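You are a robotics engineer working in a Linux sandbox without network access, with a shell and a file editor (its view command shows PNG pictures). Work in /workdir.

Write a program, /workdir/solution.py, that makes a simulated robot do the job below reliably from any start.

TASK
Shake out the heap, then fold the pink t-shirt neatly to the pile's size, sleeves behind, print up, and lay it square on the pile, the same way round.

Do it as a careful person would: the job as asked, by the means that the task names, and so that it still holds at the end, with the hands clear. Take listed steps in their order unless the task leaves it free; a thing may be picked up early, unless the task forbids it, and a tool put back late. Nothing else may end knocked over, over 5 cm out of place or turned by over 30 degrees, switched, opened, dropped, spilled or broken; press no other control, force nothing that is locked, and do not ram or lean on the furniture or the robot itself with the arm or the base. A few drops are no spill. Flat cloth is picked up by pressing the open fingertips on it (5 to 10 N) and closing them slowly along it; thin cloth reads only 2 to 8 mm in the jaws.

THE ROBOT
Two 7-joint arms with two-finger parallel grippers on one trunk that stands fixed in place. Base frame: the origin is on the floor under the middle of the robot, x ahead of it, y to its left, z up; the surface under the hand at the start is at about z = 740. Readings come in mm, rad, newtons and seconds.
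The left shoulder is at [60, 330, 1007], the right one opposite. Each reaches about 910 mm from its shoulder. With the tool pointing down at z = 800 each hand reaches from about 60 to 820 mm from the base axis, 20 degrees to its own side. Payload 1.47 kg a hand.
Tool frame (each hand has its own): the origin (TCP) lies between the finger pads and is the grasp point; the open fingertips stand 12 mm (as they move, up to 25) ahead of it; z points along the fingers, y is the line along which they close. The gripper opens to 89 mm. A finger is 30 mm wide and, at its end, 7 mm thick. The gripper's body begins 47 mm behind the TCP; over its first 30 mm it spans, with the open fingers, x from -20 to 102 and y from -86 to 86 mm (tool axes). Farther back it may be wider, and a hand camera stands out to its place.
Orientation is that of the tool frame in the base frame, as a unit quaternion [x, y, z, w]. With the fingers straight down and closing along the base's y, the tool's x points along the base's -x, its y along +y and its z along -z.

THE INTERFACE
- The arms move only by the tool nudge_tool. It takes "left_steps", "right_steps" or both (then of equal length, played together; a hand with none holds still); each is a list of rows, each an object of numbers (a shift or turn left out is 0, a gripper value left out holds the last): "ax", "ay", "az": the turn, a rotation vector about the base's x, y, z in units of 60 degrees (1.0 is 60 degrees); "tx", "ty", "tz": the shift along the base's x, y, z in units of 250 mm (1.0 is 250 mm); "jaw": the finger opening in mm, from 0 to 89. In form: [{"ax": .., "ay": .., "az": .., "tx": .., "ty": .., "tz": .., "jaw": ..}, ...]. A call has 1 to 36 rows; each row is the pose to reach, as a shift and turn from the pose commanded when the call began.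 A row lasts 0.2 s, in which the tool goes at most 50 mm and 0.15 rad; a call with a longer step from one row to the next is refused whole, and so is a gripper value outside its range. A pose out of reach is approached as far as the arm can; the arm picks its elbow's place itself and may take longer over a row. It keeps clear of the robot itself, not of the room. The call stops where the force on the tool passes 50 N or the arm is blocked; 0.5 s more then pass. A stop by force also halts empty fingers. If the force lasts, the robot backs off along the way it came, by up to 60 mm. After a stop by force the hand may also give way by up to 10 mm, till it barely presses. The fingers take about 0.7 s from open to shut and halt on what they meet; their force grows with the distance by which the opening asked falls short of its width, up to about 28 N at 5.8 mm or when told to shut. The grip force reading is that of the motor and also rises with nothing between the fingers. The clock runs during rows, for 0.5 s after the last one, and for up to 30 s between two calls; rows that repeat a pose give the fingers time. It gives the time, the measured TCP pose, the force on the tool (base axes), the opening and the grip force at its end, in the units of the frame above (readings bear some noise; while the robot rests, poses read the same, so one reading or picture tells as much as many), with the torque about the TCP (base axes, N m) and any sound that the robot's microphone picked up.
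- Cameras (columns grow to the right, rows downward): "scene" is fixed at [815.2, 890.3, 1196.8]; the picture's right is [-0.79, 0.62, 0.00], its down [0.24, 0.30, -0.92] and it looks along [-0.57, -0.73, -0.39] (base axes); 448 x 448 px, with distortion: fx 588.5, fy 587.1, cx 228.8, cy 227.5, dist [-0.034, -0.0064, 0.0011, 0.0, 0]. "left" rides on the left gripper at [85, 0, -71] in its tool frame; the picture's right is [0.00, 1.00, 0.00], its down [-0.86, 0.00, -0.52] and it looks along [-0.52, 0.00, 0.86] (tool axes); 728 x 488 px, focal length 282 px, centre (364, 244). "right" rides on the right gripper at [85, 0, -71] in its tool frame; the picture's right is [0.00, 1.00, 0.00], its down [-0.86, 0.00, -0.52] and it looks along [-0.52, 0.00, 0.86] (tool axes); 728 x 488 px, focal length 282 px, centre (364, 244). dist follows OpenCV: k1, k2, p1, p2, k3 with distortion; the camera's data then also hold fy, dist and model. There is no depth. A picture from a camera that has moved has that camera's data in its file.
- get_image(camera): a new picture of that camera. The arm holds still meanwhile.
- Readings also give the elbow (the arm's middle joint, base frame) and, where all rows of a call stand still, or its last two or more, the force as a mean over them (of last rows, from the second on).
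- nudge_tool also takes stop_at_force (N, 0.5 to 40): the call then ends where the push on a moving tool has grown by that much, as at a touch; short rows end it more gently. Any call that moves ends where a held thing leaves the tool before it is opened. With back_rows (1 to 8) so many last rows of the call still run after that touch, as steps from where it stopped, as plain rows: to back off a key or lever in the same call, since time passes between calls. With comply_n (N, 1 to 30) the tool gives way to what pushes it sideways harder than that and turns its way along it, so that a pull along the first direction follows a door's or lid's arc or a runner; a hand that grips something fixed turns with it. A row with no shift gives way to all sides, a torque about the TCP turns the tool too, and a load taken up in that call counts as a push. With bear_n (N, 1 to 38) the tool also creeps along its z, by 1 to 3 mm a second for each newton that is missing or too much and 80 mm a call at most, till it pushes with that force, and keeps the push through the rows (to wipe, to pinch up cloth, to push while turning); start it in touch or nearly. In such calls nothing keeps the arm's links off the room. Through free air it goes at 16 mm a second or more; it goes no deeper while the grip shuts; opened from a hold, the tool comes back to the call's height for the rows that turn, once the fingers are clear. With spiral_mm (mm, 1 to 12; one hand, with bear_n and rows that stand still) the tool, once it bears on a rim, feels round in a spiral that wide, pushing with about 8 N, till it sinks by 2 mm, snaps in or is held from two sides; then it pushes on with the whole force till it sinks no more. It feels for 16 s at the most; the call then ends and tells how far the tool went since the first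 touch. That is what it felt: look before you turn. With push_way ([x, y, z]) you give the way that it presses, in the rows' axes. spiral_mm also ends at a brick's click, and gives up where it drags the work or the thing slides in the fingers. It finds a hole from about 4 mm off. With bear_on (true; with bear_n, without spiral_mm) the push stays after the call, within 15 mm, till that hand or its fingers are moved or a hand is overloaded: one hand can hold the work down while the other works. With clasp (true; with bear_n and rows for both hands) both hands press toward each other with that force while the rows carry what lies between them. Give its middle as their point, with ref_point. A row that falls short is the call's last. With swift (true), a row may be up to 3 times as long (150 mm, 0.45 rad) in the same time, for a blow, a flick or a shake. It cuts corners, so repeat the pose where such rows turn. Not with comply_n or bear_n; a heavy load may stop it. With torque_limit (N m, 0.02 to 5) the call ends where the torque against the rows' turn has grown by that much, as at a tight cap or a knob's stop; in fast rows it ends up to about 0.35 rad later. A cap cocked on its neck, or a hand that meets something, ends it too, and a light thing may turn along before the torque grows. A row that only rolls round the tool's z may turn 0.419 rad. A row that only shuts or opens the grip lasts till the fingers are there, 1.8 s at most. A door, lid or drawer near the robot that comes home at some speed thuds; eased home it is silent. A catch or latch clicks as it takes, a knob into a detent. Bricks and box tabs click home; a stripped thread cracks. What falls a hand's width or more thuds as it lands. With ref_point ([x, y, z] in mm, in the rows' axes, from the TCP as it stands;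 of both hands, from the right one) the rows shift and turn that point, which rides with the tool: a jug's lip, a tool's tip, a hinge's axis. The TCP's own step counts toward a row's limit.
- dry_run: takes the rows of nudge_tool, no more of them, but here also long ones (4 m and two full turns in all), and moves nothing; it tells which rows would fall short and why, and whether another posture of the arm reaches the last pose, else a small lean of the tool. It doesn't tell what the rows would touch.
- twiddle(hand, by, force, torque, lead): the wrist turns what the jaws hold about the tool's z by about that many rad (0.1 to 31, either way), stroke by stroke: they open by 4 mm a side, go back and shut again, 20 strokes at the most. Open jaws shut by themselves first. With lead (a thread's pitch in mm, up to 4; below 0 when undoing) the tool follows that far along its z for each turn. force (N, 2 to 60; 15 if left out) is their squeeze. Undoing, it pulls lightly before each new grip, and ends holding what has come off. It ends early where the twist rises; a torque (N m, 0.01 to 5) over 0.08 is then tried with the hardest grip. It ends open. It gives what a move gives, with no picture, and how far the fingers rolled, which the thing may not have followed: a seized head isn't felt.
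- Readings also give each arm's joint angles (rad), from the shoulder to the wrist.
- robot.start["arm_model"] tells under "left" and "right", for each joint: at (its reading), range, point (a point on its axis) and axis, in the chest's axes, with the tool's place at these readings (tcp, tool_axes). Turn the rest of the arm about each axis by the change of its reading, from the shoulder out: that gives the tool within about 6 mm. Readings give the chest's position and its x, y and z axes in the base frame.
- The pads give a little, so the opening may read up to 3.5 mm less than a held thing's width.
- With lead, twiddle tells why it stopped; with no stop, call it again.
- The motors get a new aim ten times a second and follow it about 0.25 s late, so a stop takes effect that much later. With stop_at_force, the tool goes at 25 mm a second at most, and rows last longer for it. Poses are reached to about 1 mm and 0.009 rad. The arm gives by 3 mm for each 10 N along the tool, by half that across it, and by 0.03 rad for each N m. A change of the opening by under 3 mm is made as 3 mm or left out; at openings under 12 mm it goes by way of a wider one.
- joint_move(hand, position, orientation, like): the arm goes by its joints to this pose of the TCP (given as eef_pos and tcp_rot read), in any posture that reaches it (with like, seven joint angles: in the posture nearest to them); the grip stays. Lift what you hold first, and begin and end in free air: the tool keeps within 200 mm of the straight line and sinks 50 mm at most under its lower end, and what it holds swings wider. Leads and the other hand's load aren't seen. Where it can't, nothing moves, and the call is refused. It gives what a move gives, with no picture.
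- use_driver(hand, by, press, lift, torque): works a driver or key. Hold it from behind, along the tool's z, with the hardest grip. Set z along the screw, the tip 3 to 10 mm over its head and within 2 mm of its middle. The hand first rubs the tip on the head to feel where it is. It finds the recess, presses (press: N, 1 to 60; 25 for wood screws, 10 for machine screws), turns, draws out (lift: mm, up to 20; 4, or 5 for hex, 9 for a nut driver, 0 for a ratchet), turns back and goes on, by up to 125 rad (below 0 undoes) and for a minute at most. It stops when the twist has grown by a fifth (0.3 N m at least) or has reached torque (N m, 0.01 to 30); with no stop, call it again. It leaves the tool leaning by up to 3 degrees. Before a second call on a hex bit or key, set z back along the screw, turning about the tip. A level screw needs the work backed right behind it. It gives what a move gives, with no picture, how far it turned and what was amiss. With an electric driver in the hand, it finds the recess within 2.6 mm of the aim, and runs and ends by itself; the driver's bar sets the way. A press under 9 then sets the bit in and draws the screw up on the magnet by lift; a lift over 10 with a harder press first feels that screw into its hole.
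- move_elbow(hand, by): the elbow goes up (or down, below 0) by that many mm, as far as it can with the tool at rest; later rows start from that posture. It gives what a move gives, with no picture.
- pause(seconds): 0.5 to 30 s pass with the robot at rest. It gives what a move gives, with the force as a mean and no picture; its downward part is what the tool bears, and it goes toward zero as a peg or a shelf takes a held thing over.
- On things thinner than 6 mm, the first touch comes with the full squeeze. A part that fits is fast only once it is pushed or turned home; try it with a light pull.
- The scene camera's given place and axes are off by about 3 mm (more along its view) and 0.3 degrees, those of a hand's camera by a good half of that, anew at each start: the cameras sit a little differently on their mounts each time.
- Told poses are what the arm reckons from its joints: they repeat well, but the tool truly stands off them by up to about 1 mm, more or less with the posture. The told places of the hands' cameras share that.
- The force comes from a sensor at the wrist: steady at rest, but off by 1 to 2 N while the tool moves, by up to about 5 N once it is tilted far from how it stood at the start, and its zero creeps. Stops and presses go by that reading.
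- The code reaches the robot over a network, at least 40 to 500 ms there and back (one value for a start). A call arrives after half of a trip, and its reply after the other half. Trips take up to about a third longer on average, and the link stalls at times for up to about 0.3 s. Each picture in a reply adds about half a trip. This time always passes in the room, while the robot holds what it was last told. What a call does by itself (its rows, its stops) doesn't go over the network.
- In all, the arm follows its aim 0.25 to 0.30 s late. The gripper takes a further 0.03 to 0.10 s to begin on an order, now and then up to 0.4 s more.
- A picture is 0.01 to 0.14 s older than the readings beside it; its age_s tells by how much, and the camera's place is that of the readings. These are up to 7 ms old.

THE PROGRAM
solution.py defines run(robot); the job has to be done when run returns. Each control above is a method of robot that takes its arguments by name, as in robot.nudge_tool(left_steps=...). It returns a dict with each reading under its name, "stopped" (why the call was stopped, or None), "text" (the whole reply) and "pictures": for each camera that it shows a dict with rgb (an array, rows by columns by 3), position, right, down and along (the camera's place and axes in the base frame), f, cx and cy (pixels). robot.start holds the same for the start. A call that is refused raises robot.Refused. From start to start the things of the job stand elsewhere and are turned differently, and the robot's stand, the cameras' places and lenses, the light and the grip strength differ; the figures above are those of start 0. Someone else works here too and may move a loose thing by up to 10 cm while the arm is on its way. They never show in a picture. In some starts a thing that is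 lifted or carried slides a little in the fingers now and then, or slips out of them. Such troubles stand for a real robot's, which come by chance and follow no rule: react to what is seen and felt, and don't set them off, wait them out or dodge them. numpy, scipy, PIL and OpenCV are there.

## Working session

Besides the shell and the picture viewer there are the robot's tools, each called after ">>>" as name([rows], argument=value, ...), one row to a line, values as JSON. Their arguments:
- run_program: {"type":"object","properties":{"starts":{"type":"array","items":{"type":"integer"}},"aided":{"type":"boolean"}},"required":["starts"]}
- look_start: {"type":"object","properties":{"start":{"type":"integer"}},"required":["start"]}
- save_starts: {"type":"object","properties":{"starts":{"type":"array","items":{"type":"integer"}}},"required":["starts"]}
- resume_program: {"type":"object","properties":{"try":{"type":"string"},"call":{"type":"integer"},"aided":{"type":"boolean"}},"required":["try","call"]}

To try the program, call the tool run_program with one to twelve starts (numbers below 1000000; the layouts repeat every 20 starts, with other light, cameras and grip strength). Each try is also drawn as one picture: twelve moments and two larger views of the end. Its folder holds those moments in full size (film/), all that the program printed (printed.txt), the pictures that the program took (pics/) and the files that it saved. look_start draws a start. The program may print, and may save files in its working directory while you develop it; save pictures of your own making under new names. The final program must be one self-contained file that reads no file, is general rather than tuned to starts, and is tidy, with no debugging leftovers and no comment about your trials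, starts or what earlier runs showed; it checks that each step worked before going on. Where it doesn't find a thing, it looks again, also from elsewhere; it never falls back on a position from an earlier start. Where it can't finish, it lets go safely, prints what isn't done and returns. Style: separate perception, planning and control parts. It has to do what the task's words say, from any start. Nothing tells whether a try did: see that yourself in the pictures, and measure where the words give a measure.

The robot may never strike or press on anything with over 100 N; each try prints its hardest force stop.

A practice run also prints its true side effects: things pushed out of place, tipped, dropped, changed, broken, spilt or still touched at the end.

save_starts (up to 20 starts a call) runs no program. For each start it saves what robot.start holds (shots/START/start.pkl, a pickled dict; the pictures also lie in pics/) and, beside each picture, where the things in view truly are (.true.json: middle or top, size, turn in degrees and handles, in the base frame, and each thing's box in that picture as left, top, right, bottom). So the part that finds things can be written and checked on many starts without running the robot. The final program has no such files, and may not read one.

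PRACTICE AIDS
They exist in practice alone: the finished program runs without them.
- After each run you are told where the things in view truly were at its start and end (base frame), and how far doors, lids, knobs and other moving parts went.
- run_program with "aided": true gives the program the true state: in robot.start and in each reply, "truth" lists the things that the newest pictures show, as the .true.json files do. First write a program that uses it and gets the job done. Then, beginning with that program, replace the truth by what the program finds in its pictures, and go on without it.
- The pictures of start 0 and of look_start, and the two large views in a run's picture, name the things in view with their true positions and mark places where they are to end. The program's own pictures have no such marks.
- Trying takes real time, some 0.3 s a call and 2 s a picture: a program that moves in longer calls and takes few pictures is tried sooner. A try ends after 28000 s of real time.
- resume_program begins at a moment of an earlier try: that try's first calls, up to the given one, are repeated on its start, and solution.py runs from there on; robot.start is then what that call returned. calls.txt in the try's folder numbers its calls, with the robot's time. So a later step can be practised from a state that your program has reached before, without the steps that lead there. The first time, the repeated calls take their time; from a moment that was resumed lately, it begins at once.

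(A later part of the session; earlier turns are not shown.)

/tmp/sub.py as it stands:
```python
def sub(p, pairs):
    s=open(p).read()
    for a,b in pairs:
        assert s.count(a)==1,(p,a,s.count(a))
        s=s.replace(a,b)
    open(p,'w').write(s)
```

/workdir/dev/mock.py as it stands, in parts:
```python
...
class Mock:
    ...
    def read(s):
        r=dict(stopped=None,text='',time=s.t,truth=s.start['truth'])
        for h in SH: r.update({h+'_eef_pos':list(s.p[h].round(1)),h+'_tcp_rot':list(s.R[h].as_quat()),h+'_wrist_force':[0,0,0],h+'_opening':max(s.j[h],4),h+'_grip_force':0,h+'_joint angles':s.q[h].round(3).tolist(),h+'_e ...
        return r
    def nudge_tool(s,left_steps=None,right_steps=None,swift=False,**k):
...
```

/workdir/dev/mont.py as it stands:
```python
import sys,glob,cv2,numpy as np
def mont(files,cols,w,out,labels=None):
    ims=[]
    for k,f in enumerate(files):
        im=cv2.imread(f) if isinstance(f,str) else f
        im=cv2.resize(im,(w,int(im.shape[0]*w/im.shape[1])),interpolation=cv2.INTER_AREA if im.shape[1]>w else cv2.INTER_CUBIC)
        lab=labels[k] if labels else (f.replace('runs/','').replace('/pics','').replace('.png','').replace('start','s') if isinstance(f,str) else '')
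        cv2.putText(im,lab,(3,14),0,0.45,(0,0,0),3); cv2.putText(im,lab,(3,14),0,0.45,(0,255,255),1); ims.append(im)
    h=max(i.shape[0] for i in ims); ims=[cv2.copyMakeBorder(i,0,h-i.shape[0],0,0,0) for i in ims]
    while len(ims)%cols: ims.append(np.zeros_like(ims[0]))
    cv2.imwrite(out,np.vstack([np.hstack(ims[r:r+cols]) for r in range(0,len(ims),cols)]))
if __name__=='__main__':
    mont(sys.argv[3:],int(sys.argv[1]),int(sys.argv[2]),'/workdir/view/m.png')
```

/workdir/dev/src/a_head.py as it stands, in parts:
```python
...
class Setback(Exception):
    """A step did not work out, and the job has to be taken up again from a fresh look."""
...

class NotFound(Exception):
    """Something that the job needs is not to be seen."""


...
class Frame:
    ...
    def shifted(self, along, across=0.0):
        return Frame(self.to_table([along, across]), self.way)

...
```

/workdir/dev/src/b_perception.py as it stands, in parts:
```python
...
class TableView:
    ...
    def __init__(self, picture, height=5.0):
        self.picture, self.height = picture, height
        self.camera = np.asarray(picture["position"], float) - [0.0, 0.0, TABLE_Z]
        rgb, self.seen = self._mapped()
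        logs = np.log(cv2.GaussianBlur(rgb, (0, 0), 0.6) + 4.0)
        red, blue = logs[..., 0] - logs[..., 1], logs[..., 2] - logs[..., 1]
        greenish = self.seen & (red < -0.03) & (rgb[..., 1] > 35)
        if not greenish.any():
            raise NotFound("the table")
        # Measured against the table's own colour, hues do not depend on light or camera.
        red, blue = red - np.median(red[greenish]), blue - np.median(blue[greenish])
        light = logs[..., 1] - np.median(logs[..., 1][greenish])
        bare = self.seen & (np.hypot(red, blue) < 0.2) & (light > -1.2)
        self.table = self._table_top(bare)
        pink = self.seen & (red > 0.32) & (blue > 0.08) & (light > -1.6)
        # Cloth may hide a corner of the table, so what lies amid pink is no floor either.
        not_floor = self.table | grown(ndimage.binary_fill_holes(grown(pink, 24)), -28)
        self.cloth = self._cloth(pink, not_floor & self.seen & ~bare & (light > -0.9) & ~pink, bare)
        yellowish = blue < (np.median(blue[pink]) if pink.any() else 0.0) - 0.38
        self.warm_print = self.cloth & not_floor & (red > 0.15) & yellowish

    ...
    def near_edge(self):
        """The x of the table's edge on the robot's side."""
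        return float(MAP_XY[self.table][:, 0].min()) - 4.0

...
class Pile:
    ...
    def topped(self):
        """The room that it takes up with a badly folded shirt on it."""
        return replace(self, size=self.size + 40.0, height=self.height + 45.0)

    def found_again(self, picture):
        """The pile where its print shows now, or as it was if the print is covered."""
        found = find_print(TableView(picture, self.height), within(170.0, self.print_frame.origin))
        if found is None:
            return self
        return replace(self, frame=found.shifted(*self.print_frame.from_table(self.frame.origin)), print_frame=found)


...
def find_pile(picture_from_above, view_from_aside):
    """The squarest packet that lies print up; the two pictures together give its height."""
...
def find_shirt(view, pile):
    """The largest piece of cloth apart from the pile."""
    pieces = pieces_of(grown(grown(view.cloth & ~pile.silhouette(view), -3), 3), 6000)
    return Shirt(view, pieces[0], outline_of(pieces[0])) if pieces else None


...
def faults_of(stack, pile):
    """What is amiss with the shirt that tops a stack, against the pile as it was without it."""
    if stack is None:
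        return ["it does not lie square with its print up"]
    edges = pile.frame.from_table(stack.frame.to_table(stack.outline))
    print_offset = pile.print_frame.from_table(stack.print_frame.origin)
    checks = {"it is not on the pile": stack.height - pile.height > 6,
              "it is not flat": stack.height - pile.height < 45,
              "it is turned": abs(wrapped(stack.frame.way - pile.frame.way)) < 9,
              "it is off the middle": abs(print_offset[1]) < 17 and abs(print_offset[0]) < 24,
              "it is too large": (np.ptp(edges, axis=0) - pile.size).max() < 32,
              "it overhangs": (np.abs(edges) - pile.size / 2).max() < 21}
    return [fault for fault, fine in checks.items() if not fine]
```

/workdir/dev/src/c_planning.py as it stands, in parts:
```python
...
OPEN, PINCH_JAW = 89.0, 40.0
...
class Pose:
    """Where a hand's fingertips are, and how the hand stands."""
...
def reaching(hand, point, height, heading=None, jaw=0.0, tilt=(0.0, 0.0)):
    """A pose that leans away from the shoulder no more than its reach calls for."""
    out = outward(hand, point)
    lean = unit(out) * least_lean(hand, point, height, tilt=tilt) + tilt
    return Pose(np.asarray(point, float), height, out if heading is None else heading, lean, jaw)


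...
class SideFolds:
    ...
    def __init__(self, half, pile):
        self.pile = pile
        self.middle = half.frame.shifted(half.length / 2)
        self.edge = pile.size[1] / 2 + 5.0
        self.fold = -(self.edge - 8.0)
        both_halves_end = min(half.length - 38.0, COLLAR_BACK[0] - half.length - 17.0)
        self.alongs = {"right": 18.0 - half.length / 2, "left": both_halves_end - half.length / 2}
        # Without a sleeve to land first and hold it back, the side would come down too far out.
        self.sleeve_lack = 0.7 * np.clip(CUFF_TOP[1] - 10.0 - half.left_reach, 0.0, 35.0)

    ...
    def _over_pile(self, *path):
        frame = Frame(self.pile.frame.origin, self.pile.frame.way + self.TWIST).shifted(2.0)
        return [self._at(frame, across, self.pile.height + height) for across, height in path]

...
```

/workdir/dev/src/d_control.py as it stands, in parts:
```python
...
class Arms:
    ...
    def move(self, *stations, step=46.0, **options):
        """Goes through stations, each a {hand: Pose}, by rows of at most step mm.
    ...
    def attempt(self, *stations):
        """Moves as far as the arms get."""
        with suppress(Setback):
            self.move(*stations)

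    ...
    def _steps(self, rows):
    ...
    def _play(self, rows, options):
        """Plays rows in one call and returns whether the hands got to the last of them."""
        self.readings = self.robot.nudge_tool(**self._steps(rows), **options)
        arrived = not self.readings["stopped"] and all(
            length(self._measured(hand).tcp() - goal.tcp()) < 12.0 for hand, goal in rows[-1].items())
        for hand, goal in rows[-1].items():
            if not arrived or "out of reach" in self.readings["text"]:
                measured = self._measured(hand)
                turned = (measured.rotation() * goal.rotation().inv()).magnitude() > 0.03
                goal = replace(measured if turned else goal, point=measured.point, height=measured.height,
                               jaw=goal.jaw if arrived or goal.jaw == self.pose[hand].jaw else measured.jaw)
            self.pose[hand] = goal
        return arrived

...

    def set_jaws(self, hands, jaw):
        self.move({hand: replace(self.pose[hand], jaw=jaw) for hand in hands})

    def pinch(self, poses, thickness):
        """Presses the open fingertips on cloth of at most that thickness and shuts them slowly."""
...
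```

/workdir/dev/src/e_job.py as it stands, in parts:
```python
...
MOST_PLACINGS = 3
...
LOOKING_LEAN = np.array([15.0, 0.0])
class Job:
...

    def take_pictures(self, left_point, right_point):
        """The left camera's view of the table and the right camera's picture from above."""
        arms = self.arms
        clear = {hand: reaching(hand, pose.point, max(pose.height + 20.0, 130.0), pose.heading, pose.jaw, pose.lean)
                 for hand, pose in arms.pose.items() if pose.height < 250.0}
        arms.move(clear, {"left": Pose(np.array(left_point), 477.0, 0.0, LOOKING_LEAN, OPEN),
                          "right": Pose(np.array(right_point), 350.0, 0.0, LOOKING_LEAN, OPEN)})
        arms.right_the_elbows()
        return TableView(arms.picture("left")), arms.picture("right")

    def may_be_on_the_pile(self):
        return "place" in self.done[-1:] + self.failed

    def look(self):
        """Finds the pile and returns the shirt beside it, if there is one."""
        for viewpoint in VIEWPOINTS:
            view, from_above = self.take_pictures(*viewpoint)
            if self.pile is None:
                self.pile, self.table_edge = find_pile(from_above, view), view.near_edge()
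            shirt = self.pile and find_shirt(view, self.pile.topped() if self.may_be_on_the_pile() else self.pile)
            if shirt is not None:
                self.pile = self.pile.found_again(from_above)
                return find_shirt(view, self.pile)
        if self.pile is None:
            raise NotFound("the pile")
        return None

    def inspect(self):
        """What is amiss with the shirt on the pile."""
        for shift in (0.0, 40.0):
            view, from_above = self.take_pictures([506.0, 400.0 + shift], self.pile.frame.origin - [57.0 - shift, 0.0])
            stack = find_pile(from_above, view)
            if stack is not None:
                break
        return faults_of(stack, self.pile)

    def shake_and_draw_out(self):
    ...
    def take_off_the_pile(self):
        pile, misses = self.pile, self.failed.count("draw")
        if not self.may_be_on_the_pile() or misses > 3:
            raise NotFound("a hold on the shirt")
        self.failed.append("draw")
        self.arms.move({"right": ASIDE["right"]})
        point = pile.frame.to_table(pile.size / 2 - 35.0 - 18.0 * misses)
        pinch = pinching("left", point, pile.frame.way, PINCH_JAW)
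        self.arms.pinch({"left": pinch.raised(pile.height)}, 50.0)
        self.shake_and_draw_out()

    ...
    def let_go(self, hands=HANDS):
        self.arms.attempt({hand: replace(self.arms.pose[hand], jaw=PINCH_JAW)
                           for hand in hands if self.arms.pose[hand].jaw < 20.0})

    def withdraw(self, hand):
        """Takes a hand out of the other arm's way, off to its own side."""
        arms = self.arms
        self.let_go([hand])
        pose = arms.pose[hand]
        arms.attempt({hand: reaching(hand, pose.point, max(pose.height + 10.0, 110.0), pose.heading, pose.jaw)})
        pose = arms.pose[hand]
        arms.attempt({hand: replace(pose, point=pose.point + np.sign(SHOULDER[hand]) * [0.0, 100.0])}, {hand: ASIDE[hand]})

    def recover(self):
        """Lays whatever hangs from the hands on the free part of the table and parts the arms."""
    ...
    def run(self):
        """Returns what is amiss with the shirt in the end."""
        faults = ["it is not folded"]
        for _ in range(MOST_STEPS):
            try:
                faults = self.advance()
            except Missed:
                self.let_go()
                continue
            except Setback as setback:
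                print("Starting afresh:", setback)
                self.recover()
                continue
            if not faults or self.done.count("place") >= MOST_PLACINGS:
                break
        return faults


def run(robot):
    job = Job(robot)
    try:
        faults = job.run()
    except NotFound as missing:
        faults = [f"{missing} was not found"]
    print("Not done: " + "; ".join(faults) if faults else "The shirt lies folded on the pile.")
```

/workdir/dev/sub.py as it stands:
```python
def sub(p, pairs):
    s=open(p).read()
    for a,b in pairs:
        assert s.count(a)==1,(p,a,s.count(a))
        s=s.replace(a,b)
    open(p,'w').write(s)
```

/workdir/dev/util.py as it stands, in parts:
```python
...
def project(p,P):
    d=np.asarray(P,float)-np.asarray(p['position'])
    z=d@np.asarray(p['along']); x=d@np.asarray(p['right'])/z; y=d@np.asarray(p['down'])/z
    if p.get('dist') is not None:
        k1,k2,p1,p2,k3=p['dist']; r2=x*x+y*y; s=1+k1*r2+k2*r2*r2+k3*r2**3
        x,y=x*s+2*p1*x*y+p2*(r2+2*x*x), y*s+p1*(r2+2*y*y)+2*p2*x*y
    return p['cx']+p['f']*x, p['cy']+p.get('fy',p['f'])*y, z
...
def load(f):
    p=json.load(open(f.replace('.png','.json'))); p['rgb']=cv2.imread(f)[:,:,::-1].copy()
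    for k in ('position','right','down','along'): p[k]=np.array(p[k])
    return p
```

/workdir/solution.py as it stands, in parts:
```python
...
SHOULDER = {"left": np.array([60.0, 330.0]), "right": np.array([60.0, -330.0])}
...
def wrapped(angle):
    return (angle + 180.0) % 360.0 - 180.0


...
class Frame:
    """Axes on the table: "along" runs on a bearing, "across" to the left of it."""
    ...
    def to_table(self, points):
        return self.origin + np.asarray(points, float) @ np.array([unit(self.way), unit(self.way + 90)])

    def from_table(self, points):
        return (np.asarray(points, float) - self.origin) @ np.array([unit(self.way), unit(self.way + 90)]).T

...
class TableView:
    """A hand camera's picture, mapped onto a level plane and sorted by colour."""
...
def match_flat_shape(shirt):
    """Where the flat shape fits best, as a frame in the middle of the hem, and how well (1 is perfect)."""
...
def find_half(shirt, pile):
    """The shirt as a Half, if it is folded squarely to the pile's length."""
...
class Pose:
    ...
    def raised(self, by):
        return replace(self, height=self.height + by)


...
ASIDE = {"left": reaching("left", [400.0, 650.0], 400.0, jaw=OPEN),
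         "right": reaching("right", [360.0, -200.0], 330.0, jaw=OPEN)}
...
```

```bash
cd /workdir/dev && python3 - <<'EOF'
from sub import sub
sub('src/a_head.py',[
('''class NotFound(Exception):
    """Something that the job needs is not to be seen."""
''','''class NotSeen(Exception):
    """A picture does not show the table."""


class Stuck(Exception):
    """The job cannot be taken any further."""
''')])
s=open('src/b_perception.py').read().replace('raise NotFound("the table")','raise NotSeen'); open('src/b_perception.py','w').write(s)
sub('src/b_perception.py',[
('''    if stack is None:
        return ["it does not lie square with its print up"]
''',''),
('stack.height - pile.height < 45','stack.height - pile.height < 55'),
])
sub('src/c_planning.py',[
('self.fold = -(self.edge - 8.0)','self.fold = -(self.edge - 5.0)'),
('.shifted(2.0)\n','.shifted(2.0, 3.0)\n'),
])
sub('src/d_control.py',[
('''        self.readings = self.robot.nudge_tool(**self._steps(rows), **options)
''','''        try:
            self.readings = self.robot.nudge_tool(**self._steps(rows), **options)
        except self.robot.Refused as refusal:
            raise Setback(f"a move was refused: {refusal}") from refusal
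''')])
sub('src/e_job.py',[
('''        arms = self.arms
        clear = {hand: reaching(hand, pose.point, max(pose.height + 20.0, 130.0), pose.heading, pose.jaw, pose.lean)
                 for hand, pose in arms.pose.items() if pose.height < 250.0}
        arms.move(clear, {"left": Pose(np.array(left_point), 477.0, 0.0, LOOKING_LEAN, OPEN),
                          "right": Pose(np.array(right_point), 350.0, 0.0, LOOKING_LEAN, OPEN)})
''','''        arms = self.arms
        arms.move(self.clear_of_the_cloth(), {"left": Pose(np.array(left_point), 477.0, 0.0, LOOKING_LEAN, OPEN),
                                              "right": Pose(np.array(right_point), 350.0, 0.0, LOOKING_LEAN, OPEN)})
'''),
('''    def take_pictures(self''','''    def clear_of_the_cloth(self):
        return {hand: reaching(hand, pose.point, max(pose.height + 20.0, 130.0), pose.heading, pose.jaw, pose.lean)
                for hand, pose in self.arms.pose.items() if pose.height < 250.0}

    def take_pictures(self'''),
('''            view, from_above = self.take_pictures(*viewpoint)
            if self.pile is None:
                self.pile, self.table_edge = find_pile(from_above, view), view.near_edge()
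            shirt = self.pile and find_shirt(view, self.pile.topped() if self.may_be_on_the_pile() else self.pile)
            if shirt is not None:
                self.pile = self.pile.found_again(from_above)
                return find_shirt(view, self.pile)
        if self.pile is None:
            raise NotFound("the pile")
        return None
''','''            with suppress(NotSeen):
                view, from_above = self.take_pictures(*viewpoint)
                if self.pile is None:
                    self.pile, self.table_edge = find_pile(from_above, view), view.near_edge()
                if self.pile and find_shirt(view, self.pile.topped() if self.may_be_on_the_pile() else self.pile):
                    self.pile = self.pile.found_again(from_above)
                    return find_shirt(view, self.pile)
        if self.pile is None:
            raise Stuck("the pile is not to be seen")
        return None
'''),
('''        """What is amiss with the shirt on the pile."""
        for shift in (0.0, 40.0):
            view, from_above = self.take_pictures([506.0, 400.0 + shift], self.pile.frame.origin - [57.0 - shift, 0.0])
            stack = find_pile(from_above, view)
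            if stack is not None:
                break
        return faults_of(stack, self.pile)
''','''        """What is amiss with the shirt on the pile; a fault has to hold up to a second look."""
        faults, middle = ["it does not lie square with its print up"], self.pile.frame.origin
        for shift in (0.0, 40.0):
            with suppress(NotSeen):
                view, from_above = self.take_pictures([506.0, 400.0 + shift], middle - [57.0 - shift, 0.0])
                stack = find_pile(from_above, view)
                faults = faults if stack is None else faults_of(stack, self.pile)
            if not faults:
                break
        return faults
'''),
('''        if not self.may_be_on_the_pile() or misses > 3:
            raise NotFound("a hold on the shirt")
''','''        if not self.may_be_on_the_pile():
            raise Stuck("the shirt is not to be seen")
        if misses > 3:
            raise Stuck("the shirt lies untidily on the pile and gives the fingers no hold")
'''),
('''                self.recover()
                continue
            if not faults or self.done.count("place") >= MOST_PLACINGS:
                break
        return faults


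def run(robot):
    job = Job(robot)
    try:
        faults = job.run()
    except NotFound as missing:
        faults = [f"{missing} was not found"]
    print(''','''                self.recover()
                continue
            if not faults or self.done.count("place") >= MOST_PLACINGS:
                break
        return faults

    def leave(self):
        self.let_go()
        self.arms.attempt(self.clear_of_the_cloth())


def run(robot):
    job = Job(robot)
    try:
        faults = job.run()
    except Stuck as reason:
        faults = [str(reason)]
    job.leave()
    print('''),
])
EOF
./build.sh final; cd /workdir; python3 - <<'EOF'
import ast,re
src=open('solution.py').read(); t=ast.parse(src)
names=set()
for n in ast.walk(t):
    if isinstance(n,(ast.FunctionDef,ast.ClassDef)): names.add(n.name)
    if isinstance(n,ast.Name) and isinstance(n.ctx,ast.Store): names.add(n.id)
    if isinstance(n,ast.arg): names.add(n.arg)
    if isinstance(n,ast.Attribute) and isinstance(n.ctx,ast.Store): names.add(n.attr)
for n in sorted(names):
    if len(re.findall(r'\b'+n+r'\b',src))<2: print('once',n)
print(max(len(l) for l in src.split('\n')), len(src.split('\n')))
for i,l in enumerate(src.split('\n')):
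    if len(l)>120: print(i,len(l),l)
EOF
cat dev/replay.py | head -50
```

```text
once set_jaws
123 1140
892 121         self.move(*[{hand: replace(self.pose[hand].raised(-depth), jaw=pose.jaw * share) for hand, pose in poses.items()}
1070 123         arms.attempt({hand: replace(pose, point=pose.point + np.sign(SHOULDER[hand]) * [0.0, 100.0])}, {hand: ASIDE[hand]})
"""Mock run that feeds a list of saved left pictures, with start N's pile picture on the right."""
import sys,os,runpy,numpy as np
sys.path.insert(0,'/workdir/dev')
from mock import Mock
from util import load
class R(Mock):
    def __init__(s,n,files): super().__init__(n); s.files=[os.path.abspath(f) for f in files]; s.i=0
    def get_image(s,camera):
        if camera=='right': return super().get_image(camera)
        f=s.files[min(s.i,len(s.files)-1)]; s.i+=1
        return dict(pictures={camera:load(f)},text='')
m=R(int(sys.argv[1]),sys.argv[2:]); os.makedirs('/tmp/mock',exist_ok=True); os.chdir('/tmp/mock')
runpy.run_path('/workdir/solution.py')['run'](m)
os.system("grep -v '^#' log.txt | cut -c1-220")
```

```bash
cd /workdir/dev && python3 - <<'EOF'
from sub import sub
sub('src/d_control.py',[
('''    def set_jaws(self, hands, jaw):
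        self.move({hand: replace(self.pose[hand], jaw=jaw) for hand in hands})

''',''),
('''        self.move(*[{hand: replace(self.pose[hand].raised(-depth), jaw=pose.jaw * share) for hand, pose in poses.items()}
''','''        self.move(*[{hand: replace(self.pose[hand].raised(-depth), jaw=poses[hand].jaw * share) for hand in poses}
''')])
sub('src/e_job.py',[
('''        pose = arms.pose[hand]
        arms.attempt({hand: replace(pose, point=pose.point + np.sign(SHOULDER[hand]) * [0.0, 100.0])}, {hand: ASIDE[hand]})
''','''        sideways = arms.pose[hand].point + np.sign(SHOULDER[hand]) * [0.0, 100.0]
        arms.attempt({hand: replace(arms.pose[hand], point=sideways)}, {hand: ASIDE[hand]})
''')])
EOF
./build.sh x0.py 2>/dev/null; ./build.sh; cd /workdir; ls runs/023_start27/pics/*left.png | tr '\n' ' '; python3 dev/replay.py 7 $(ls runs/023_start27/pics/*left.png | tail -n +2) | tail -20; dev/build.sh final; tail -5 solution.py
```

```text
runs/023_start27/pics/000_left.png runs/023_start27/pics/004_left.png runs/023_start27/pics/018_left.png runs/023_start27/pics/036_left.png runs/023_start27/pics/053_left.png runs/023_start27/pics/070_left.png runs/023_start27/pics/087_left.png runs/023_start27/pics/099_left.png runs/023_start27/pics/116_left.png STEP draw t=7 fit=0.26 hem=0.59 [[399.0, 380.0]] 
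STEP stretch t=27 fit=0.42 hem=0.62 [[404.0, 335.0], [508.0, 685.0]] 
joint_move left [-0.3  0.   0.   1.5  0.   1.6 -0.5] [-0.4 -0.1 -0.   1.5  0.1  1.6 -0.4]
STEP cuffs t=51 fit=0.68 hem=0.70 [[298.0, 339.0], [667.0, 496.0]] 
STEP turn t=75 fit=0.72 hem=0.94 [[588.0, 308.0], [655.0, 556.0]] 
STEP hem t=101 fit=0.49 hem=0.86 [[565.0, 239.0], [311.0, 320.0]] 
STEP halve t=128 fit=0.91 hem=0.87 [[481.0, 283.0], [580.0, 530.0]] 
STEP place t=146 fit=0.55 hem=0.68 [] Half(frame=Frame(origin=array([311.99795692, 428.43767217]), way=-0.5026975146206171), length=np.float64(196.45456708595492), left_reach=np.float64(190.4850528179429))
joint_move right [0.9 0.  0.  1.8 0.  1.4 0.5] [ 0.9 -0.1  0.1  1.8 -0.2  1.3  1. ]
PILE [440.9, 39.5] 2.8 [187.0, 169.0] 35.6
RESULT [] h 28 turn -0.2 print [-1.0, -2.0] lo [-90.0, -78.0] hi [79.0, 74.0]
The shirt lies folded on the pile.
        faults = job.run()
    except Stuck as reason:
        faults = [str(reason)]
    job.leave()
    print("Not done: " + "; ".join(faults) if faults else "The shirt lies folded on the pile.")
```

>>> run_program(starts=[100,101,102,103,104,105,106,107,108,109,110,111])

```text
start 100: the program ran to its end; ended at 691 s after 237 calls; force stops 0; side effects: none; picture: runs/024_start100/film.png
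truly, at the start (base frame, mm): pink t-shirt middle [530.0, 390.0, 765.0], its own corners (two of the hem, then the upper outer ends) [[517.0, 361.0, 741.0], [546.0, 286.0, 741.0], [504.0, 313.0, 745.0], [540.0, 450.0, 748.0]], the middle of its top edge [452.0, 316.0, 742.0], 25% lying open; folded pink t-shirt middle [501.0, 77.0, 770.0], turned -98.0 degrees; folded pink t-shirt middle [506.0, 81.0, 750.0], turned -101.0 degrees
truly, at the end (base frame, mm): pink t-shirt middle [491.0, 74.0, 795.0], its own corners (two of the hem, then the upper outer ends) [[574.0, 84.0, 782.0], [566.0, 25.0, 789.0], [515.0, 100.0, 792.0], [495.0, 71.0, 782.0]], the middle of its top edge [583.0, 62.0, 790.0], 30% lying open; folded pink t-shirt middle [501.0, 77.0, 770.0], turned -98.0 degrees; folded pink t-shirt middle [506.0, 81.0, 750.0], turned -101.0 degrees
The shirt lies folded on the pile.

start 101: the program ran to its end; ended at 208 s after 78 calls; force stops 0; side effects: none; picture: runs/024_start101/film.png
truly, at the start (base frame, mm): pink t-shirt middle [517.0, 373.0, 765.0], its own corners (two of the hem, then the upper outer ends) [[538.0, 396.0, 741.0], [536.0, 476.0, 741.0], [566.0, 437.0, 745.0], [488.0, 319.0, 748.0]], the middle of its top edge [615.0, 417.0, 742.0], 25% lying open; folded pink t-shirt middle [455.0, 70.0, 770.0], turned -81.0 degrees; folded pink t-shirt middle [459.0, 79.0, 750.0], turned -84.0 degrees
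truly, at the end (base frame, mm): pink t-shirt middle [453.0, 68.0, 795.0], its own corners (two of the hem, then the upper outer ends) [[525.0, 91.0, 782.0], [504.0, -1.0, 794.0], [458.0, 86.0, 789.0], [480.0, 51.0, 782.0]], the middle of its top edge [557.0, 71.0, 779.0], 28% lying open; folded pink t-shirt middle [455.0, 70.0, 770.0], turned -81.0 degrees; folded pink t-shirt middle [459.0, 79.0, 750.0], turned -84.0 degrees
The shirt lies folded on the pile.

start 102: the program ran to its end; ended at 209 s after 78 calls; force stops 0; side effects: none; picture: runs/024_start102/film.png
truly, at the start (base frame, mm): pink t-shirt middle [536.0, 381.0, 765.0], its own corners (two of the hem, then the upper outer ends) [[505.0, 377.0, 741.0], [456.0, 313.0, 741.0], [457.0, 362.0, 745.0], [592.0, 404.0, 748.0]], the middle of its top edge [432.0, 409.0, 742.0], 25% lying open; folded pink t-shirt middle [429.0, 29.0, 770.0], turned -95.0 degrees; folded pink t-shirt middle [434.0, 34.0, 750.0], turned -98.0 degrees
truly, at the end (base frame, mm): pink t-shirt middle [418.0, 33.0, 793.0], its own corners (two of the hem, then the upper outer ends) [[488.0, 54.0, 782.0], [479.0, -16.0, 784.0], [457.0, 45.0, 785.0], [439.0, 16.0, 782.0]], the middle of its top edge [525.0, 22.0, 782.0], 31% lying open; folded pink t-shirt middle [429.0, 29.0, 770.0], turned -95.0 degrees; folded pink t-shirt middle [434.0, 34.0, 750.0], turned -98.0 degrees
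The shirt lies folded on the pile.

start 103: the program ran to its end; ended at 833 s after 287 calls; force stops 0; side effects: none; picture: runs/024_start103/film.png
truly, at the start (base frame, mm): pink t-shirt middle [516.0, 376.0, 763.0], its own corners (two of the hem, then the upper outer ends) [[427.0, 393.0, 742.0], [468.0, 311.0, 755.0], [532.0, 274.0, 750.0], [524.0, 483.0, 741.0]], the middle of its top edge [601.0, 304.0, 753.0], 24% lying open; folded pink t-shirt middle [509.0, 62.0, 770.0], turned -84.0 degrees; folded pink t-shirt middle [515.0, 70.0, 750.0], turned -87.0 degrees
truly, at the end (base frame, mm): pink t-shirt middle [509.0, 63.0, 792.0], its own corners (two of the hem, then the upper outer ends) [[599.0, 100.0, 782.0], [616.0, 31.0, 783.0], [517.0, 87.0, 787.0], [528.0, 39.0, 782.0]], the middle of its top edge [599.0, 74.0, 791.0], 31% lying open; folded pink t-shirt middle [509.0, 62.0, 770.0], turned -84.0 degrees; folded pink t-shirt middle [515.0, 70.0, 750.0], turned -87.0 degrees
Starting afresh: the cloth has left the fingers
The shirt lies folded on the pile.

start 104: the program ran to its end; ended at 228 s after 78 calls; force stops 0; side effects: none; picture: runs/024_start104/film.png
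truly, at the start (base frame, mm): pink t-shirt middle [519.0, 390.0, 765.0], its own corners (two of the hem, then the upper outer ends) [[537.0, 364.0, 741.0], [616.0, 348.0, 741.0], [571.0, 327.0, 745.0], [474.0, 430.0, 748.0]], the middle of its top edge [540.0, 284.0, 742.0], 25% lying open; folded pink t-shirt middle [450.0, 31.0, 770.0], turned -73.0 degrees; folded pink t-shirt middle [453.0, 41.0, 750.0], turned -76.0 degrees
truly, at the end (base frame, mm): pink t-shirt middle [438.0, 35.0, 793.0], its own corners (two of the hem, then the upper outer ends) [[520.0, 77.0, 782.0], [543.0, 5.0, 782.0], [433.0, 54.0, 788.0], [451.0, 29.0, 782.0]], the middle of its top edge [526.0, 56.0, 789.0], 31% lying open; folded pink t-shirt middle [450.0, 31.0, 770.0], turned -73.0 degrees; folded pink t-shirt middle [453.0, 41.0, 750.0], turned -76.0 degrees
The shirt lies folded on the pile.

start 105: the program ran to its end; ended at 207 s after 77 calls; force stops 0; side effects: none; picture: runs/024_start105/film.png
truly, at the start (base frame, mm): pink t-shirt middle [530.0, 370.0, 765.0], its own corners (two of the hem, then the upper outer ends) [[514.0, 397.0, 741.0], [437.0, 419.0, 741.0], [483.0, 437.0, 745.0], [572.0, 327.0, 748.0]], the middle of its top edge [517.0, 477.0, 742.0], 24% lying open; folded pink t-shirt middle [458.0, 93.0, 770.0], turned -94.0 degrees; folded pink t-shirt middle [464.0, 97.0, 750.0], turned -96.0 degrees
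truly, at the end (base frame, mm): pink t-shirt middle [444.0, 94.0, 794.0], its own corners (two of the hem, then the upper outer ends) [[506.0, 109.0, 782.0], [517.0, 45.0, 787.0], [478.0, 120.0, 792.0], [463.0, 95.0, 787.0]], the middle of its top edge [550.0, 80.0, 782.0], 30% lying open; folded pink t-shirt middle [458.0, 93.0, 770.0], turned -94.0 degrees; folded pink t-shirt middle [464.0, 97.0, 750.0], turned -96.0 degrees
The shirt lies folded on the pile.

start 106: the program ran to its end; ended at 469 s after 161 calls; force stops 0; side effects: none; picture: runs/024_start106/film.png
truly, at the start (base frame, mm): pink t-shirt middle [525.0, 390.0, 763.0], its own corners (two of the hem, then the upper outer ends) [[579.0, 463.0, 742.0], [487.0, 461.0, 755.0], [426.0, 420.0, 750.0], [618.0, 336.0, 741.0]], the middle of its top edge [423.0, 345.0, 753.0], 24% lying open; folded pink t-shirt middle [496.0, 95.0, 770.0], turned -107.0 degrees; folded pink t-shirt middle [500.0, 98.0, 750.0], turned -110.0 degrees
truly, at the end (base frame, mm): pink t-shirt middle [491.0, 96.0, 793.0], its own corners (two of the hem, then the upper outer ends) [[564.0, 63.0, 782.0], [562.0, 1.0, 782.0], [514.0, 113.0, 790.0], [502.0, 67.0, 782.0]], the middle of its top edge [580.0, 68.0, 789.0], 28% lying open; folded pink t-shirt middle [496.0, 95.0, 770.0], turned -107.0 degrees; folded pink t-shirt middle [500.0, 98.0, 750.0], turned -110.0 degrees
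The shirt lies folded on the pile.

start 107: the program ran to its end; ended at 252 s after 91 calls; force stops 0; side effects: none; picture: runs/024_start107/film.png
truly, at the start (base frame, mm): pink t-shirt middle [515.0, 385.0, 765.0], its own corners (two of the hem, then the upper outer ends) [[544.0, 373.0, 741.0], [618.0, 405.0, 741.0], [593.0, 363.0, 745.0], [455.0, 392.0, 748.0]], the middle of its top edge [593.0, 310.0, 742.0], 25% lying open; folded pink t-shirt middle [445.0, 41.0, 770.0], turned -88.0 degrees; folded pink t-shirt middle [451.0, 46.0, 750.0], turned -90.0 degrees
truly, at the end (base frame, mm): pink t-shirt middle [439.0, 39.0, 794.0], its own corners (two of the hem, then the upper outer ends) [[527.0, 73.0, 782.0], [514.0, 9.0, 787.0], [474.0, 54.0, 784.0], [444.0, 18.0, 783.0]], the middle of its top edge [538.0, 39.0, 783.0], 30% lying open; folded pink t-shirt middle [445.0, 41.0, 770.0], turned -88.0 degrees; folded pink t-shirt middle [451.0, 46.0, 750.0], turned -90.0 degrees
The shirt lies folded on the pile.

start 108: the program ran to its end; ended at 291 s after 100 calls; force stops 0; side effects: none; picture: runs/024_start108/film.png
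truly, at the start (base frame, mm): pink t-shirt middle [535.0, 382.0, 763.0], its own corners (two of the hem, then the upper outer ends) [[615.0, 338.0, 742.0], [600.0, 429.0, 755.0], [550.0, 484.0, 750.0], [495.0, 282.0, 741.0]], the middle of its top edge [475.0, 476.0, 753.0], 24% lying open; folded pink t-shirt middle [447.0, 12.0, 770.0], turned -80.0 degrees; folded pink t-shirt middle [451.0, 22.0, 750.0], turned -82.0 degrees
truly, at the end (base frame, mm): pink t-shirt middle [439.0, 11.0, 793.0], its own corners (two of the hem, then the upper outer ends) [[519.0, 42.0, 782.0], [508.0, -36.0, 786.0], [460.0, 30.0, 790.0], [458.0, 0.0, 782.0]], the middle of its top edge [538.0, 19.0, 787.0], 30% lying open; folded pink t-shirt middle [447.0, 12.0, 770.0], turned -80.0 degrees; folded pink t-shirt middle [451.0, 22.0, 750.0], turned -82.0 degrees
The shirt lies folded on the pile.

start 109: the program ran to its end; ended at 296 s after 104 calls; force stops 0; side effects: none; picture: runs/024_start109/film.png
truly, at the start (base frame, mm): pink t-shirt middle [518.0, 389.0, 765.0], its own corners (two of the hem, then the upper outer ends) [[540.0, 366.0, 741.0], [620.0, 364.0, 741.0], [579.0, 336.0, 745.0], [466.0, 420.0, 748.0]], the middle of its top edge [557.0, 288.0, 742.0], 25% lying open; folded pink t-shirt middle [450.0, 79.0, 770.0], turned -111.0 degrees; folded pink t-shirt middle [453.0, 81.0, 750.0], turned -114.0 degrees
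truly, at the end (base frame, mm): pink t-shirt middle [432.0, 81.0, 794.0], its own corners (two of the hem, then the upper outer ends) [[500.0, 48.0, 782.0], [503.0, 30.0, 782.0], [463.0, 97.0, 790.0], [431.0, 51.0, 785.0]], the middle of its top edge [530.0, 46.0, 784.0], 28% lying open; folded pink t-shirt middle [449.0, 79.0, 770.0], turned -111.0 degrees; folded pink t-shirt middle [453.0, 81.0, 750.0], turned -114.0 degrees
The shirt lies folded on the pile.

start 110: the program ran to its end; ended at 450 s after 170 calls; force stops 0; side effects: none; picture: runs/024_start110/film.png
truly, at the start (base frame, mm): pink t-shirt middle [533.0, 374.0, 763.0], its own corners (two of the hem, then the upper outer ends) [[556.0, 286.0, 742.0], [612.0, 359.0, 755.0], [617.0, 433.0, 750.0], [433.0, 334.0, 741.0]], the middle of its top edge [560.0, 482.0, 753.0], 24% lying open; folded pink t-shirt middle [438.0, 46.0, 770.0], turned -102.0 degrees; folded pink t-shirt middle [443.0, 50.0, 750.0], turned -105.0 degrees
truly, at the end (base frame, mm): pink t-shirt middle [431.0, 43.0, 793.0], its own corners (two of the hem, then the upper outer ends) [[496.0, 30.0, 782.0], [502.0, -41.0, 782.0], [431.0, 62.0, 791.0], [453.0, 9.0, 782.0]], the middle of its top edge [531.0, 13.0, 781.0], 29% lying open; folded pink t-shirt middle [438.0, 46.0, 770.0], turned -102.0 degrees; folded pink t-shirt middle [443.0, 50.0, 750.0], turned -105.0 degrees
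Starting afresh: the cloth has left the fingers
The shirt lies folded on the pile.

start 111: the program ran to its end; ended at 221 s after 77 calls; force stops 0; side effects: none; picture: runs/024_start111/film.png
truly, at the start (base frame, mm): pink t-shirt middle [533.0, 373.0, 765.0], its own corners (two of the hem, then the upper outer ends) [[508.0, 392.0, 741.0], [429.0, 383.0, 741.0], [465.0, 417.0, 745.0], [589.0, 349.0, 748.0]], the middle of its top edge [481.0, 467.0, 742.0], 25% lying open; folded pink t-shirt middle [453.0, 11.0, 770.0], turned -83.0 degrees; folded pink t-shirt middle [458.0, 20.0, 750.0], turned -85.0 degrees
truly, at the end (base frame, mm): pink t-shirt middle [448.0, 10.0, 793.0], its own corners (two of the hem, then the upper outer ends) [[504.0, 27.0, 783.0], [526.0, -43.0, 785.0], [460.0, 41.0, 791.0], [485.0, -4.0, 782.0]], the middle of its top edge [554.0, 13.0, 779.0], 30% lying open; folded pink t-shirt middle [453.0, 11.0, 770.0], turned -83.0 degrees; folded pink t-shirt middle [458.0, 20.0, 750.0], turned -85.0 degrees
The shirt lies folded on the pile.
```

```bash
cd /workdir; cat > dev/fin2.py <<'EOF'
"""fin2.py COLS W NNN [left]: last picture of each run (mapped at z=803) with the true pile outline and +25 mm"""
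import sys,glob,re,json; sys.path.insert(0,'/workdir/dev')
from util import *
from mont import mont
ims=[];names=[];W=int(sys.argv[2]); cam=sys.argv[4] if len(sys.argv)>4 else 'right'
for d in sorted(sum([glob.glob(f'/workdir/runs/{a}*') for a in sys.argv[3].split(',')],[])):
    s=int(d.split('start')[-1])
    T=json.load(open(f'/workdir/shots/{s%20}/pics/000_right.true.json'))['things']
    P=sorted([t for t in T if 'folded' in t['name']],key=lambda t:-t['centre'][2])[0]
    a=np.radians(P['yaw']+90); R=np.array([[np.cos(a),np.sin(a)],[-np.sin(a),np.cos(a)]]); c=np.array(P['centre'][:2])
    p=load(sorted(glob.glob(d+f'/pics/*{cam}.png'))[-1]); g=np.linspace(135,-135,W); U,V=np.meshgrid(g,g,indexing='ij'); X=c+np.stack([U,V],-1)@R
    u,v,_=project(p,np.dstack([X,np.full_like(U,803 if cam=='right' else 790)])); im=cv2.remap(p['rgb'],u.astype('f4'),v.astype('f4'),cv2.INTER_CUBIC)[:,:,::-1].copy()
    k=lambda x:int((135-x)/270*W)
    if cam=='right':
        cv2.rectangle(im,(k(90),k(99.5)),(k(-90),k(-99.5)),(0,255,255),1); cv2.rectangle(im,(k(115),k(124.5)),(k(-115),k(-124.5)),(0,0,255),1)
    ims.append(im); names.append(str(s))
mont(ims,int(sys.argv[1]),W,'/workdir/view/m.png',names)
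EOF
python3 dev/fin2.py 4 340 024
```

```text
(no output)
```

View /workdir/view/m.png

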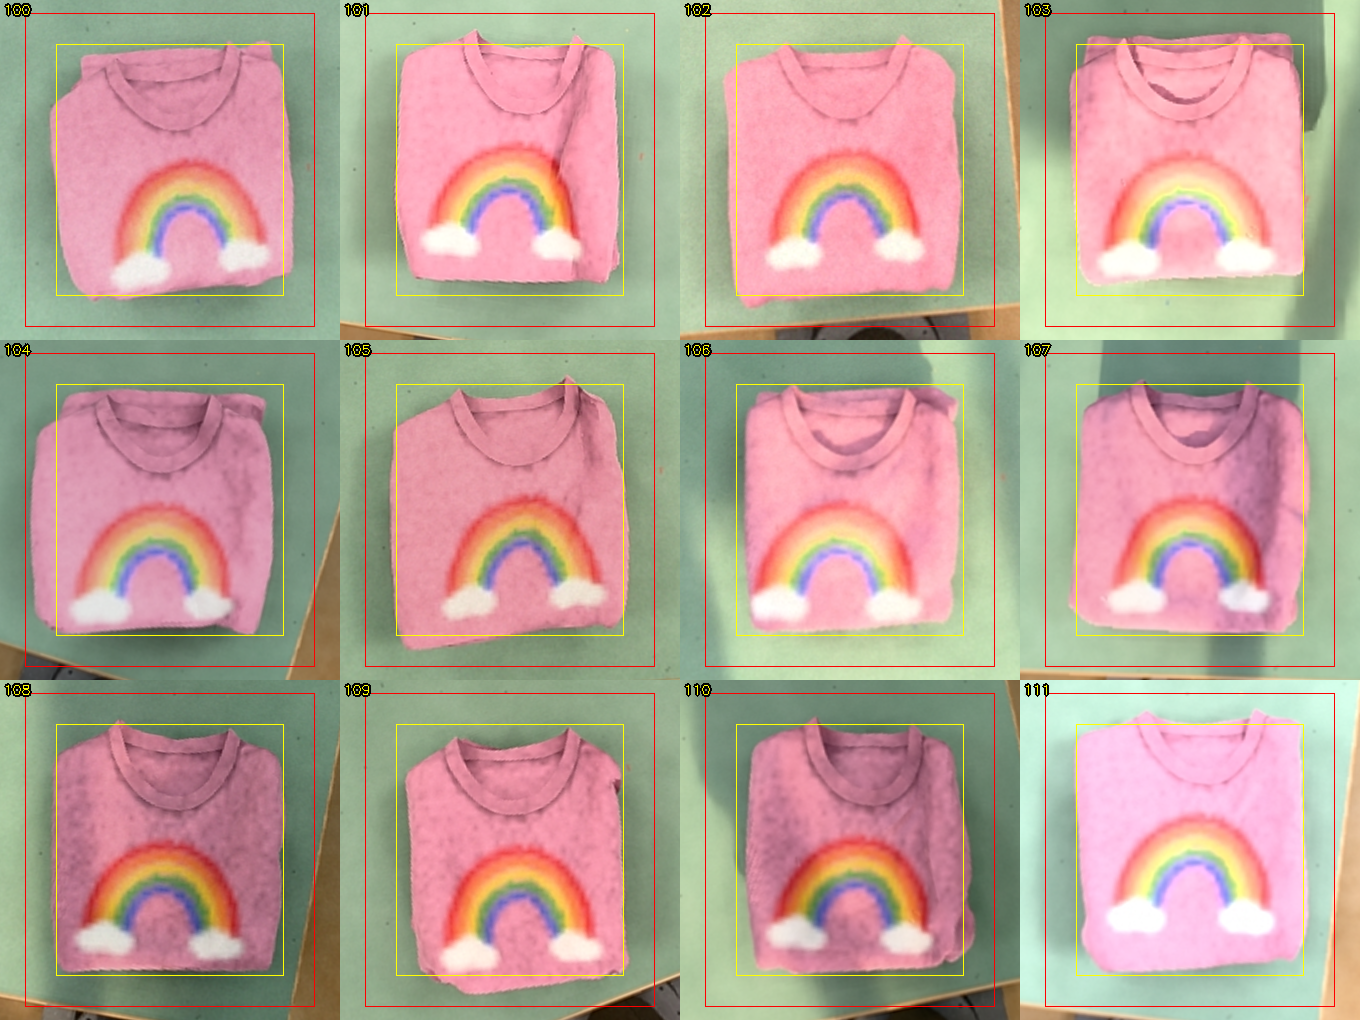

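```bash
cd /workdir; cat > dev/seq.py <<'EOF'
"""seq.py NNN..: replays the perception of final-build runs from their pictures and calls"""
import sys,glob,re,json; sys.path.insert(0,'/workdir/dev'); sys.path.insert(0,'/workdir')
from util import *
import solution as S
for d in sorted(sum([glob.glob(f'/workdir/runs/{a}*') for a in sys.argv[1:]],[])):
    s=int(d.split('start')[-1])
    T=json.load(open(f'/workdir/shots/{s%20}/pics/000_right.true.json'))['things']
    P=sorted([t for t in T if 'folded' in t['name']],key=lambda t:-t['centre'][2])[0]
    TF=S.Frame(np.array(P['centre'][:2]),P['yaw']+90)
    F=[f for f in sorted(glob.glob(d+'/pics/*t.png')) if '/000_' not in f]
    pile=None; out=[]
    for k in range(0,len(F)-1,2):
        L=load(F[k]); r=load(F[k+1]); v=S.TableView(L)
        if pile is None:
            pile=S.find_pile(r,v); out.append(f'pile err {TF.from_table(pile.frame.origin).round()} {pile.frame.way-TF.way:.1f} h{pile.height:.0f} {pile.size.round()}')
        n=F[k][-12:-9]
        if L['position'][1]<460 and k:
            st=S.find_pile(r,v)
            if st is None: out.append(f'\n  {n} INSPECT none'); continue
            e=pile.frame.from_table(st.frame.to_table(st.outline))
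            out.append(f"\n  {n} INSPECT {S.faults_of(st,pile)} h{st.height-pile.height:.0f} turn {S.wrapped(st.frame.way-pile.frame.way):.1f} print {pile.print_frame.from_table(st.print_frame.origin).round()} over {(e.min(0)+pile.size/2).round()} {(e.max(0)-pile.size/2).round()} sq {S.cv2.contourArea(e.astype('f4'))/np.prod(np.ptp(e,axis=0)):.2f}")
        else:
            sh=S.find_shirt(v,pile)
            if sh is None: out.append(f'{n}:none'); continue
            pile=pile.found_again(r)
            h=S.find_half(sh,pile)
            out.append(f'{n}:half({h.length:.0f},{h.left_reach:.0f},{h.frame.way:.0f})' if h else f'{n}:{S.match_flat_shape(sh)[1]:.2f}'.replace('0.','.'))
    print(s,*out)
EOF
python3 dev/seq.py 024; ls runs/024_start104/film
```

```text
100 pile err [ 1. -1.] -1.2 h40 [189. 170.] 004:.26 018:.38 036:.68 055:.52 072:.93 085:half(196,205,-2) 
  101 INSPECT none 
  104 INSPECT none 107:none 
  110 INSPECT [] h33 turn -2.5 print [ 1. -1.] over [  0. -15.] [0. 3.] sq 0.88 115:none 128:.29 143:.31 155:.42 170:.71 185:.71 199:.45 213:.93 228:.52 242:.83 256:.86 267:half(199,184,-2) 
  281 INSPECT [] h40 turn 7.4 print [  5. -10.] over [-6. -9.] [3. 7.] sq 0.84
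101 pile err [3. 0.] -2.1 h41 [188. 168.] 004:.26 018:.35 036:.68 055:.48 072:.93 085:half(198,188,-1) 
  102 INSPECT [] h29 turn 0.7 print [13.  3.] over [ 5. -4.] [10.  4.] sq 0.89
102 pile err [2. 4.] -1.7 h36 [192. 173.] 004:.26 017:.36 035:.69 056:.50 073:.93 086:half(207,189,-1) 
  103 INSPECT [] h22 turn 3.9 print [8. 2.] over [-18.  -8.] [ 9. 11.] sq 0.84
103 pile err [2. 1.] -1.9 h39 [189. 172.] 004:.26 018:.27 040:.43 060:.63 078:.70 094:.50 110:.93 126:.52 141:.84 156:.92 167:half(193,175,-2) 
  182 INSPECT none 
  185 INSPECT none 188:none 
  191 INSPECT none 196:none 209:.36 224:.62 237:.50 252:.76 266:.52 280:.92 294:half(210,185,75) 308:.91 319:half(198,183,-4) 
  333 INSPECT none 
  336 INSPECT [] h22 turn 7.5 print [-4.  5.] over [ 1. -9.] [14. 10.] sq 0.89
104 pile err [1. 7.] -2.3 h40 [190. 172.] 004:.26 018:.35 038:.67 055:.48 073:.93 086:half(191,199,-1) 
  103 INSPECT [] h25 turn 4.4 print [-1.  7.] over [-7. -5.] [-1. 18.] sq 0.89
105 pile err [ 2. -0.] -0.1 h35 [192. 172.] 004:.26 018:.35 035:.68 054:.51 071:.89 084:half(204,184,-2) 
  101 INSPECT [] h31 turn 5.2 print [ 7. -8.] over [-15.  -7.] [ 7. 10.] sq 0.83
106 pile err [ 0. -0.] -1.9 h40 [188. 169.] 004:.26 017:.39 036:.44 050:.26 067:.88 080:.56 097:.67 112:.71 128:.50 143:.92 158:.52 172:.87 184:half(202,181,-3) 
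  198 INSPECT [] h33 turn 0.7 print [-8. 12.] over [-3.  1.] [ 4. -0.] sq 0.89
107 pile err [2. 1.] -1.8 h40 [186. 168.] 004:.26 017:.44 037:.70 055:.69 072:.52 088:.87 101:half(201,199,-0) 
  118 INSPECT [] h31 turn 3.1 print [3. 4.] over [-3. -6.] [7. 6.] sq 0.90
108 pile err [-1.  4.] -2.2 h34 [193. 175.] 004:.25 018:.39 036:.50 049:.46 067:.75 084:.51 099:.91 111:half(194,193,-3) 
  128 INSPECT [] h30 turn -0.6 print [0. 8.] over [-4. -7.] [4. 3.] sq 0.88
109 pile err [-1. -2.] -1.1 h28 [196. 175.] 004:.26 018:.43 036:.67 055:.70 072:.48 088:.83 104:.86 116:half(202,180,-1) 
  132 INSPECT [] h42 turn 5.3 print [ 2. -3.] over [-14.  -5.] [-3. -3.] sq 0.82
110 pile err [ 0. -1.] -1.4 h35 [193. 173.] 004:.25 017:.39 034:.58 048:.41 065:.68 082:.69 099:.52 121:.43 136:.63 151:.71 166:.49 181:.92 192:half(201,188,-3) 
  207 INSPECT [] h29 turn -1.9 print [6. 1.] over [ -3. -13.] [ 7. -3.] sq 0.85
111 pile err [4. 1.] -0.8 h35 [193. 175.] 004:.26 018:.37 036:.69 053:.51 071:.88 084:half(206,216,-2) 
  101 INSPECT [] h30 turn -0.2 print [19.  2.] over [-4. -6.] [10.  3.] sq 0.87
00_0s.png
01_14s.png
02_36s.png
03_52s.png
04_70s.png
05_82s.png
06_103s.png
07_116s.png
08_147s.png
09_169s.png
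10_207s.png
11_228s.png
```

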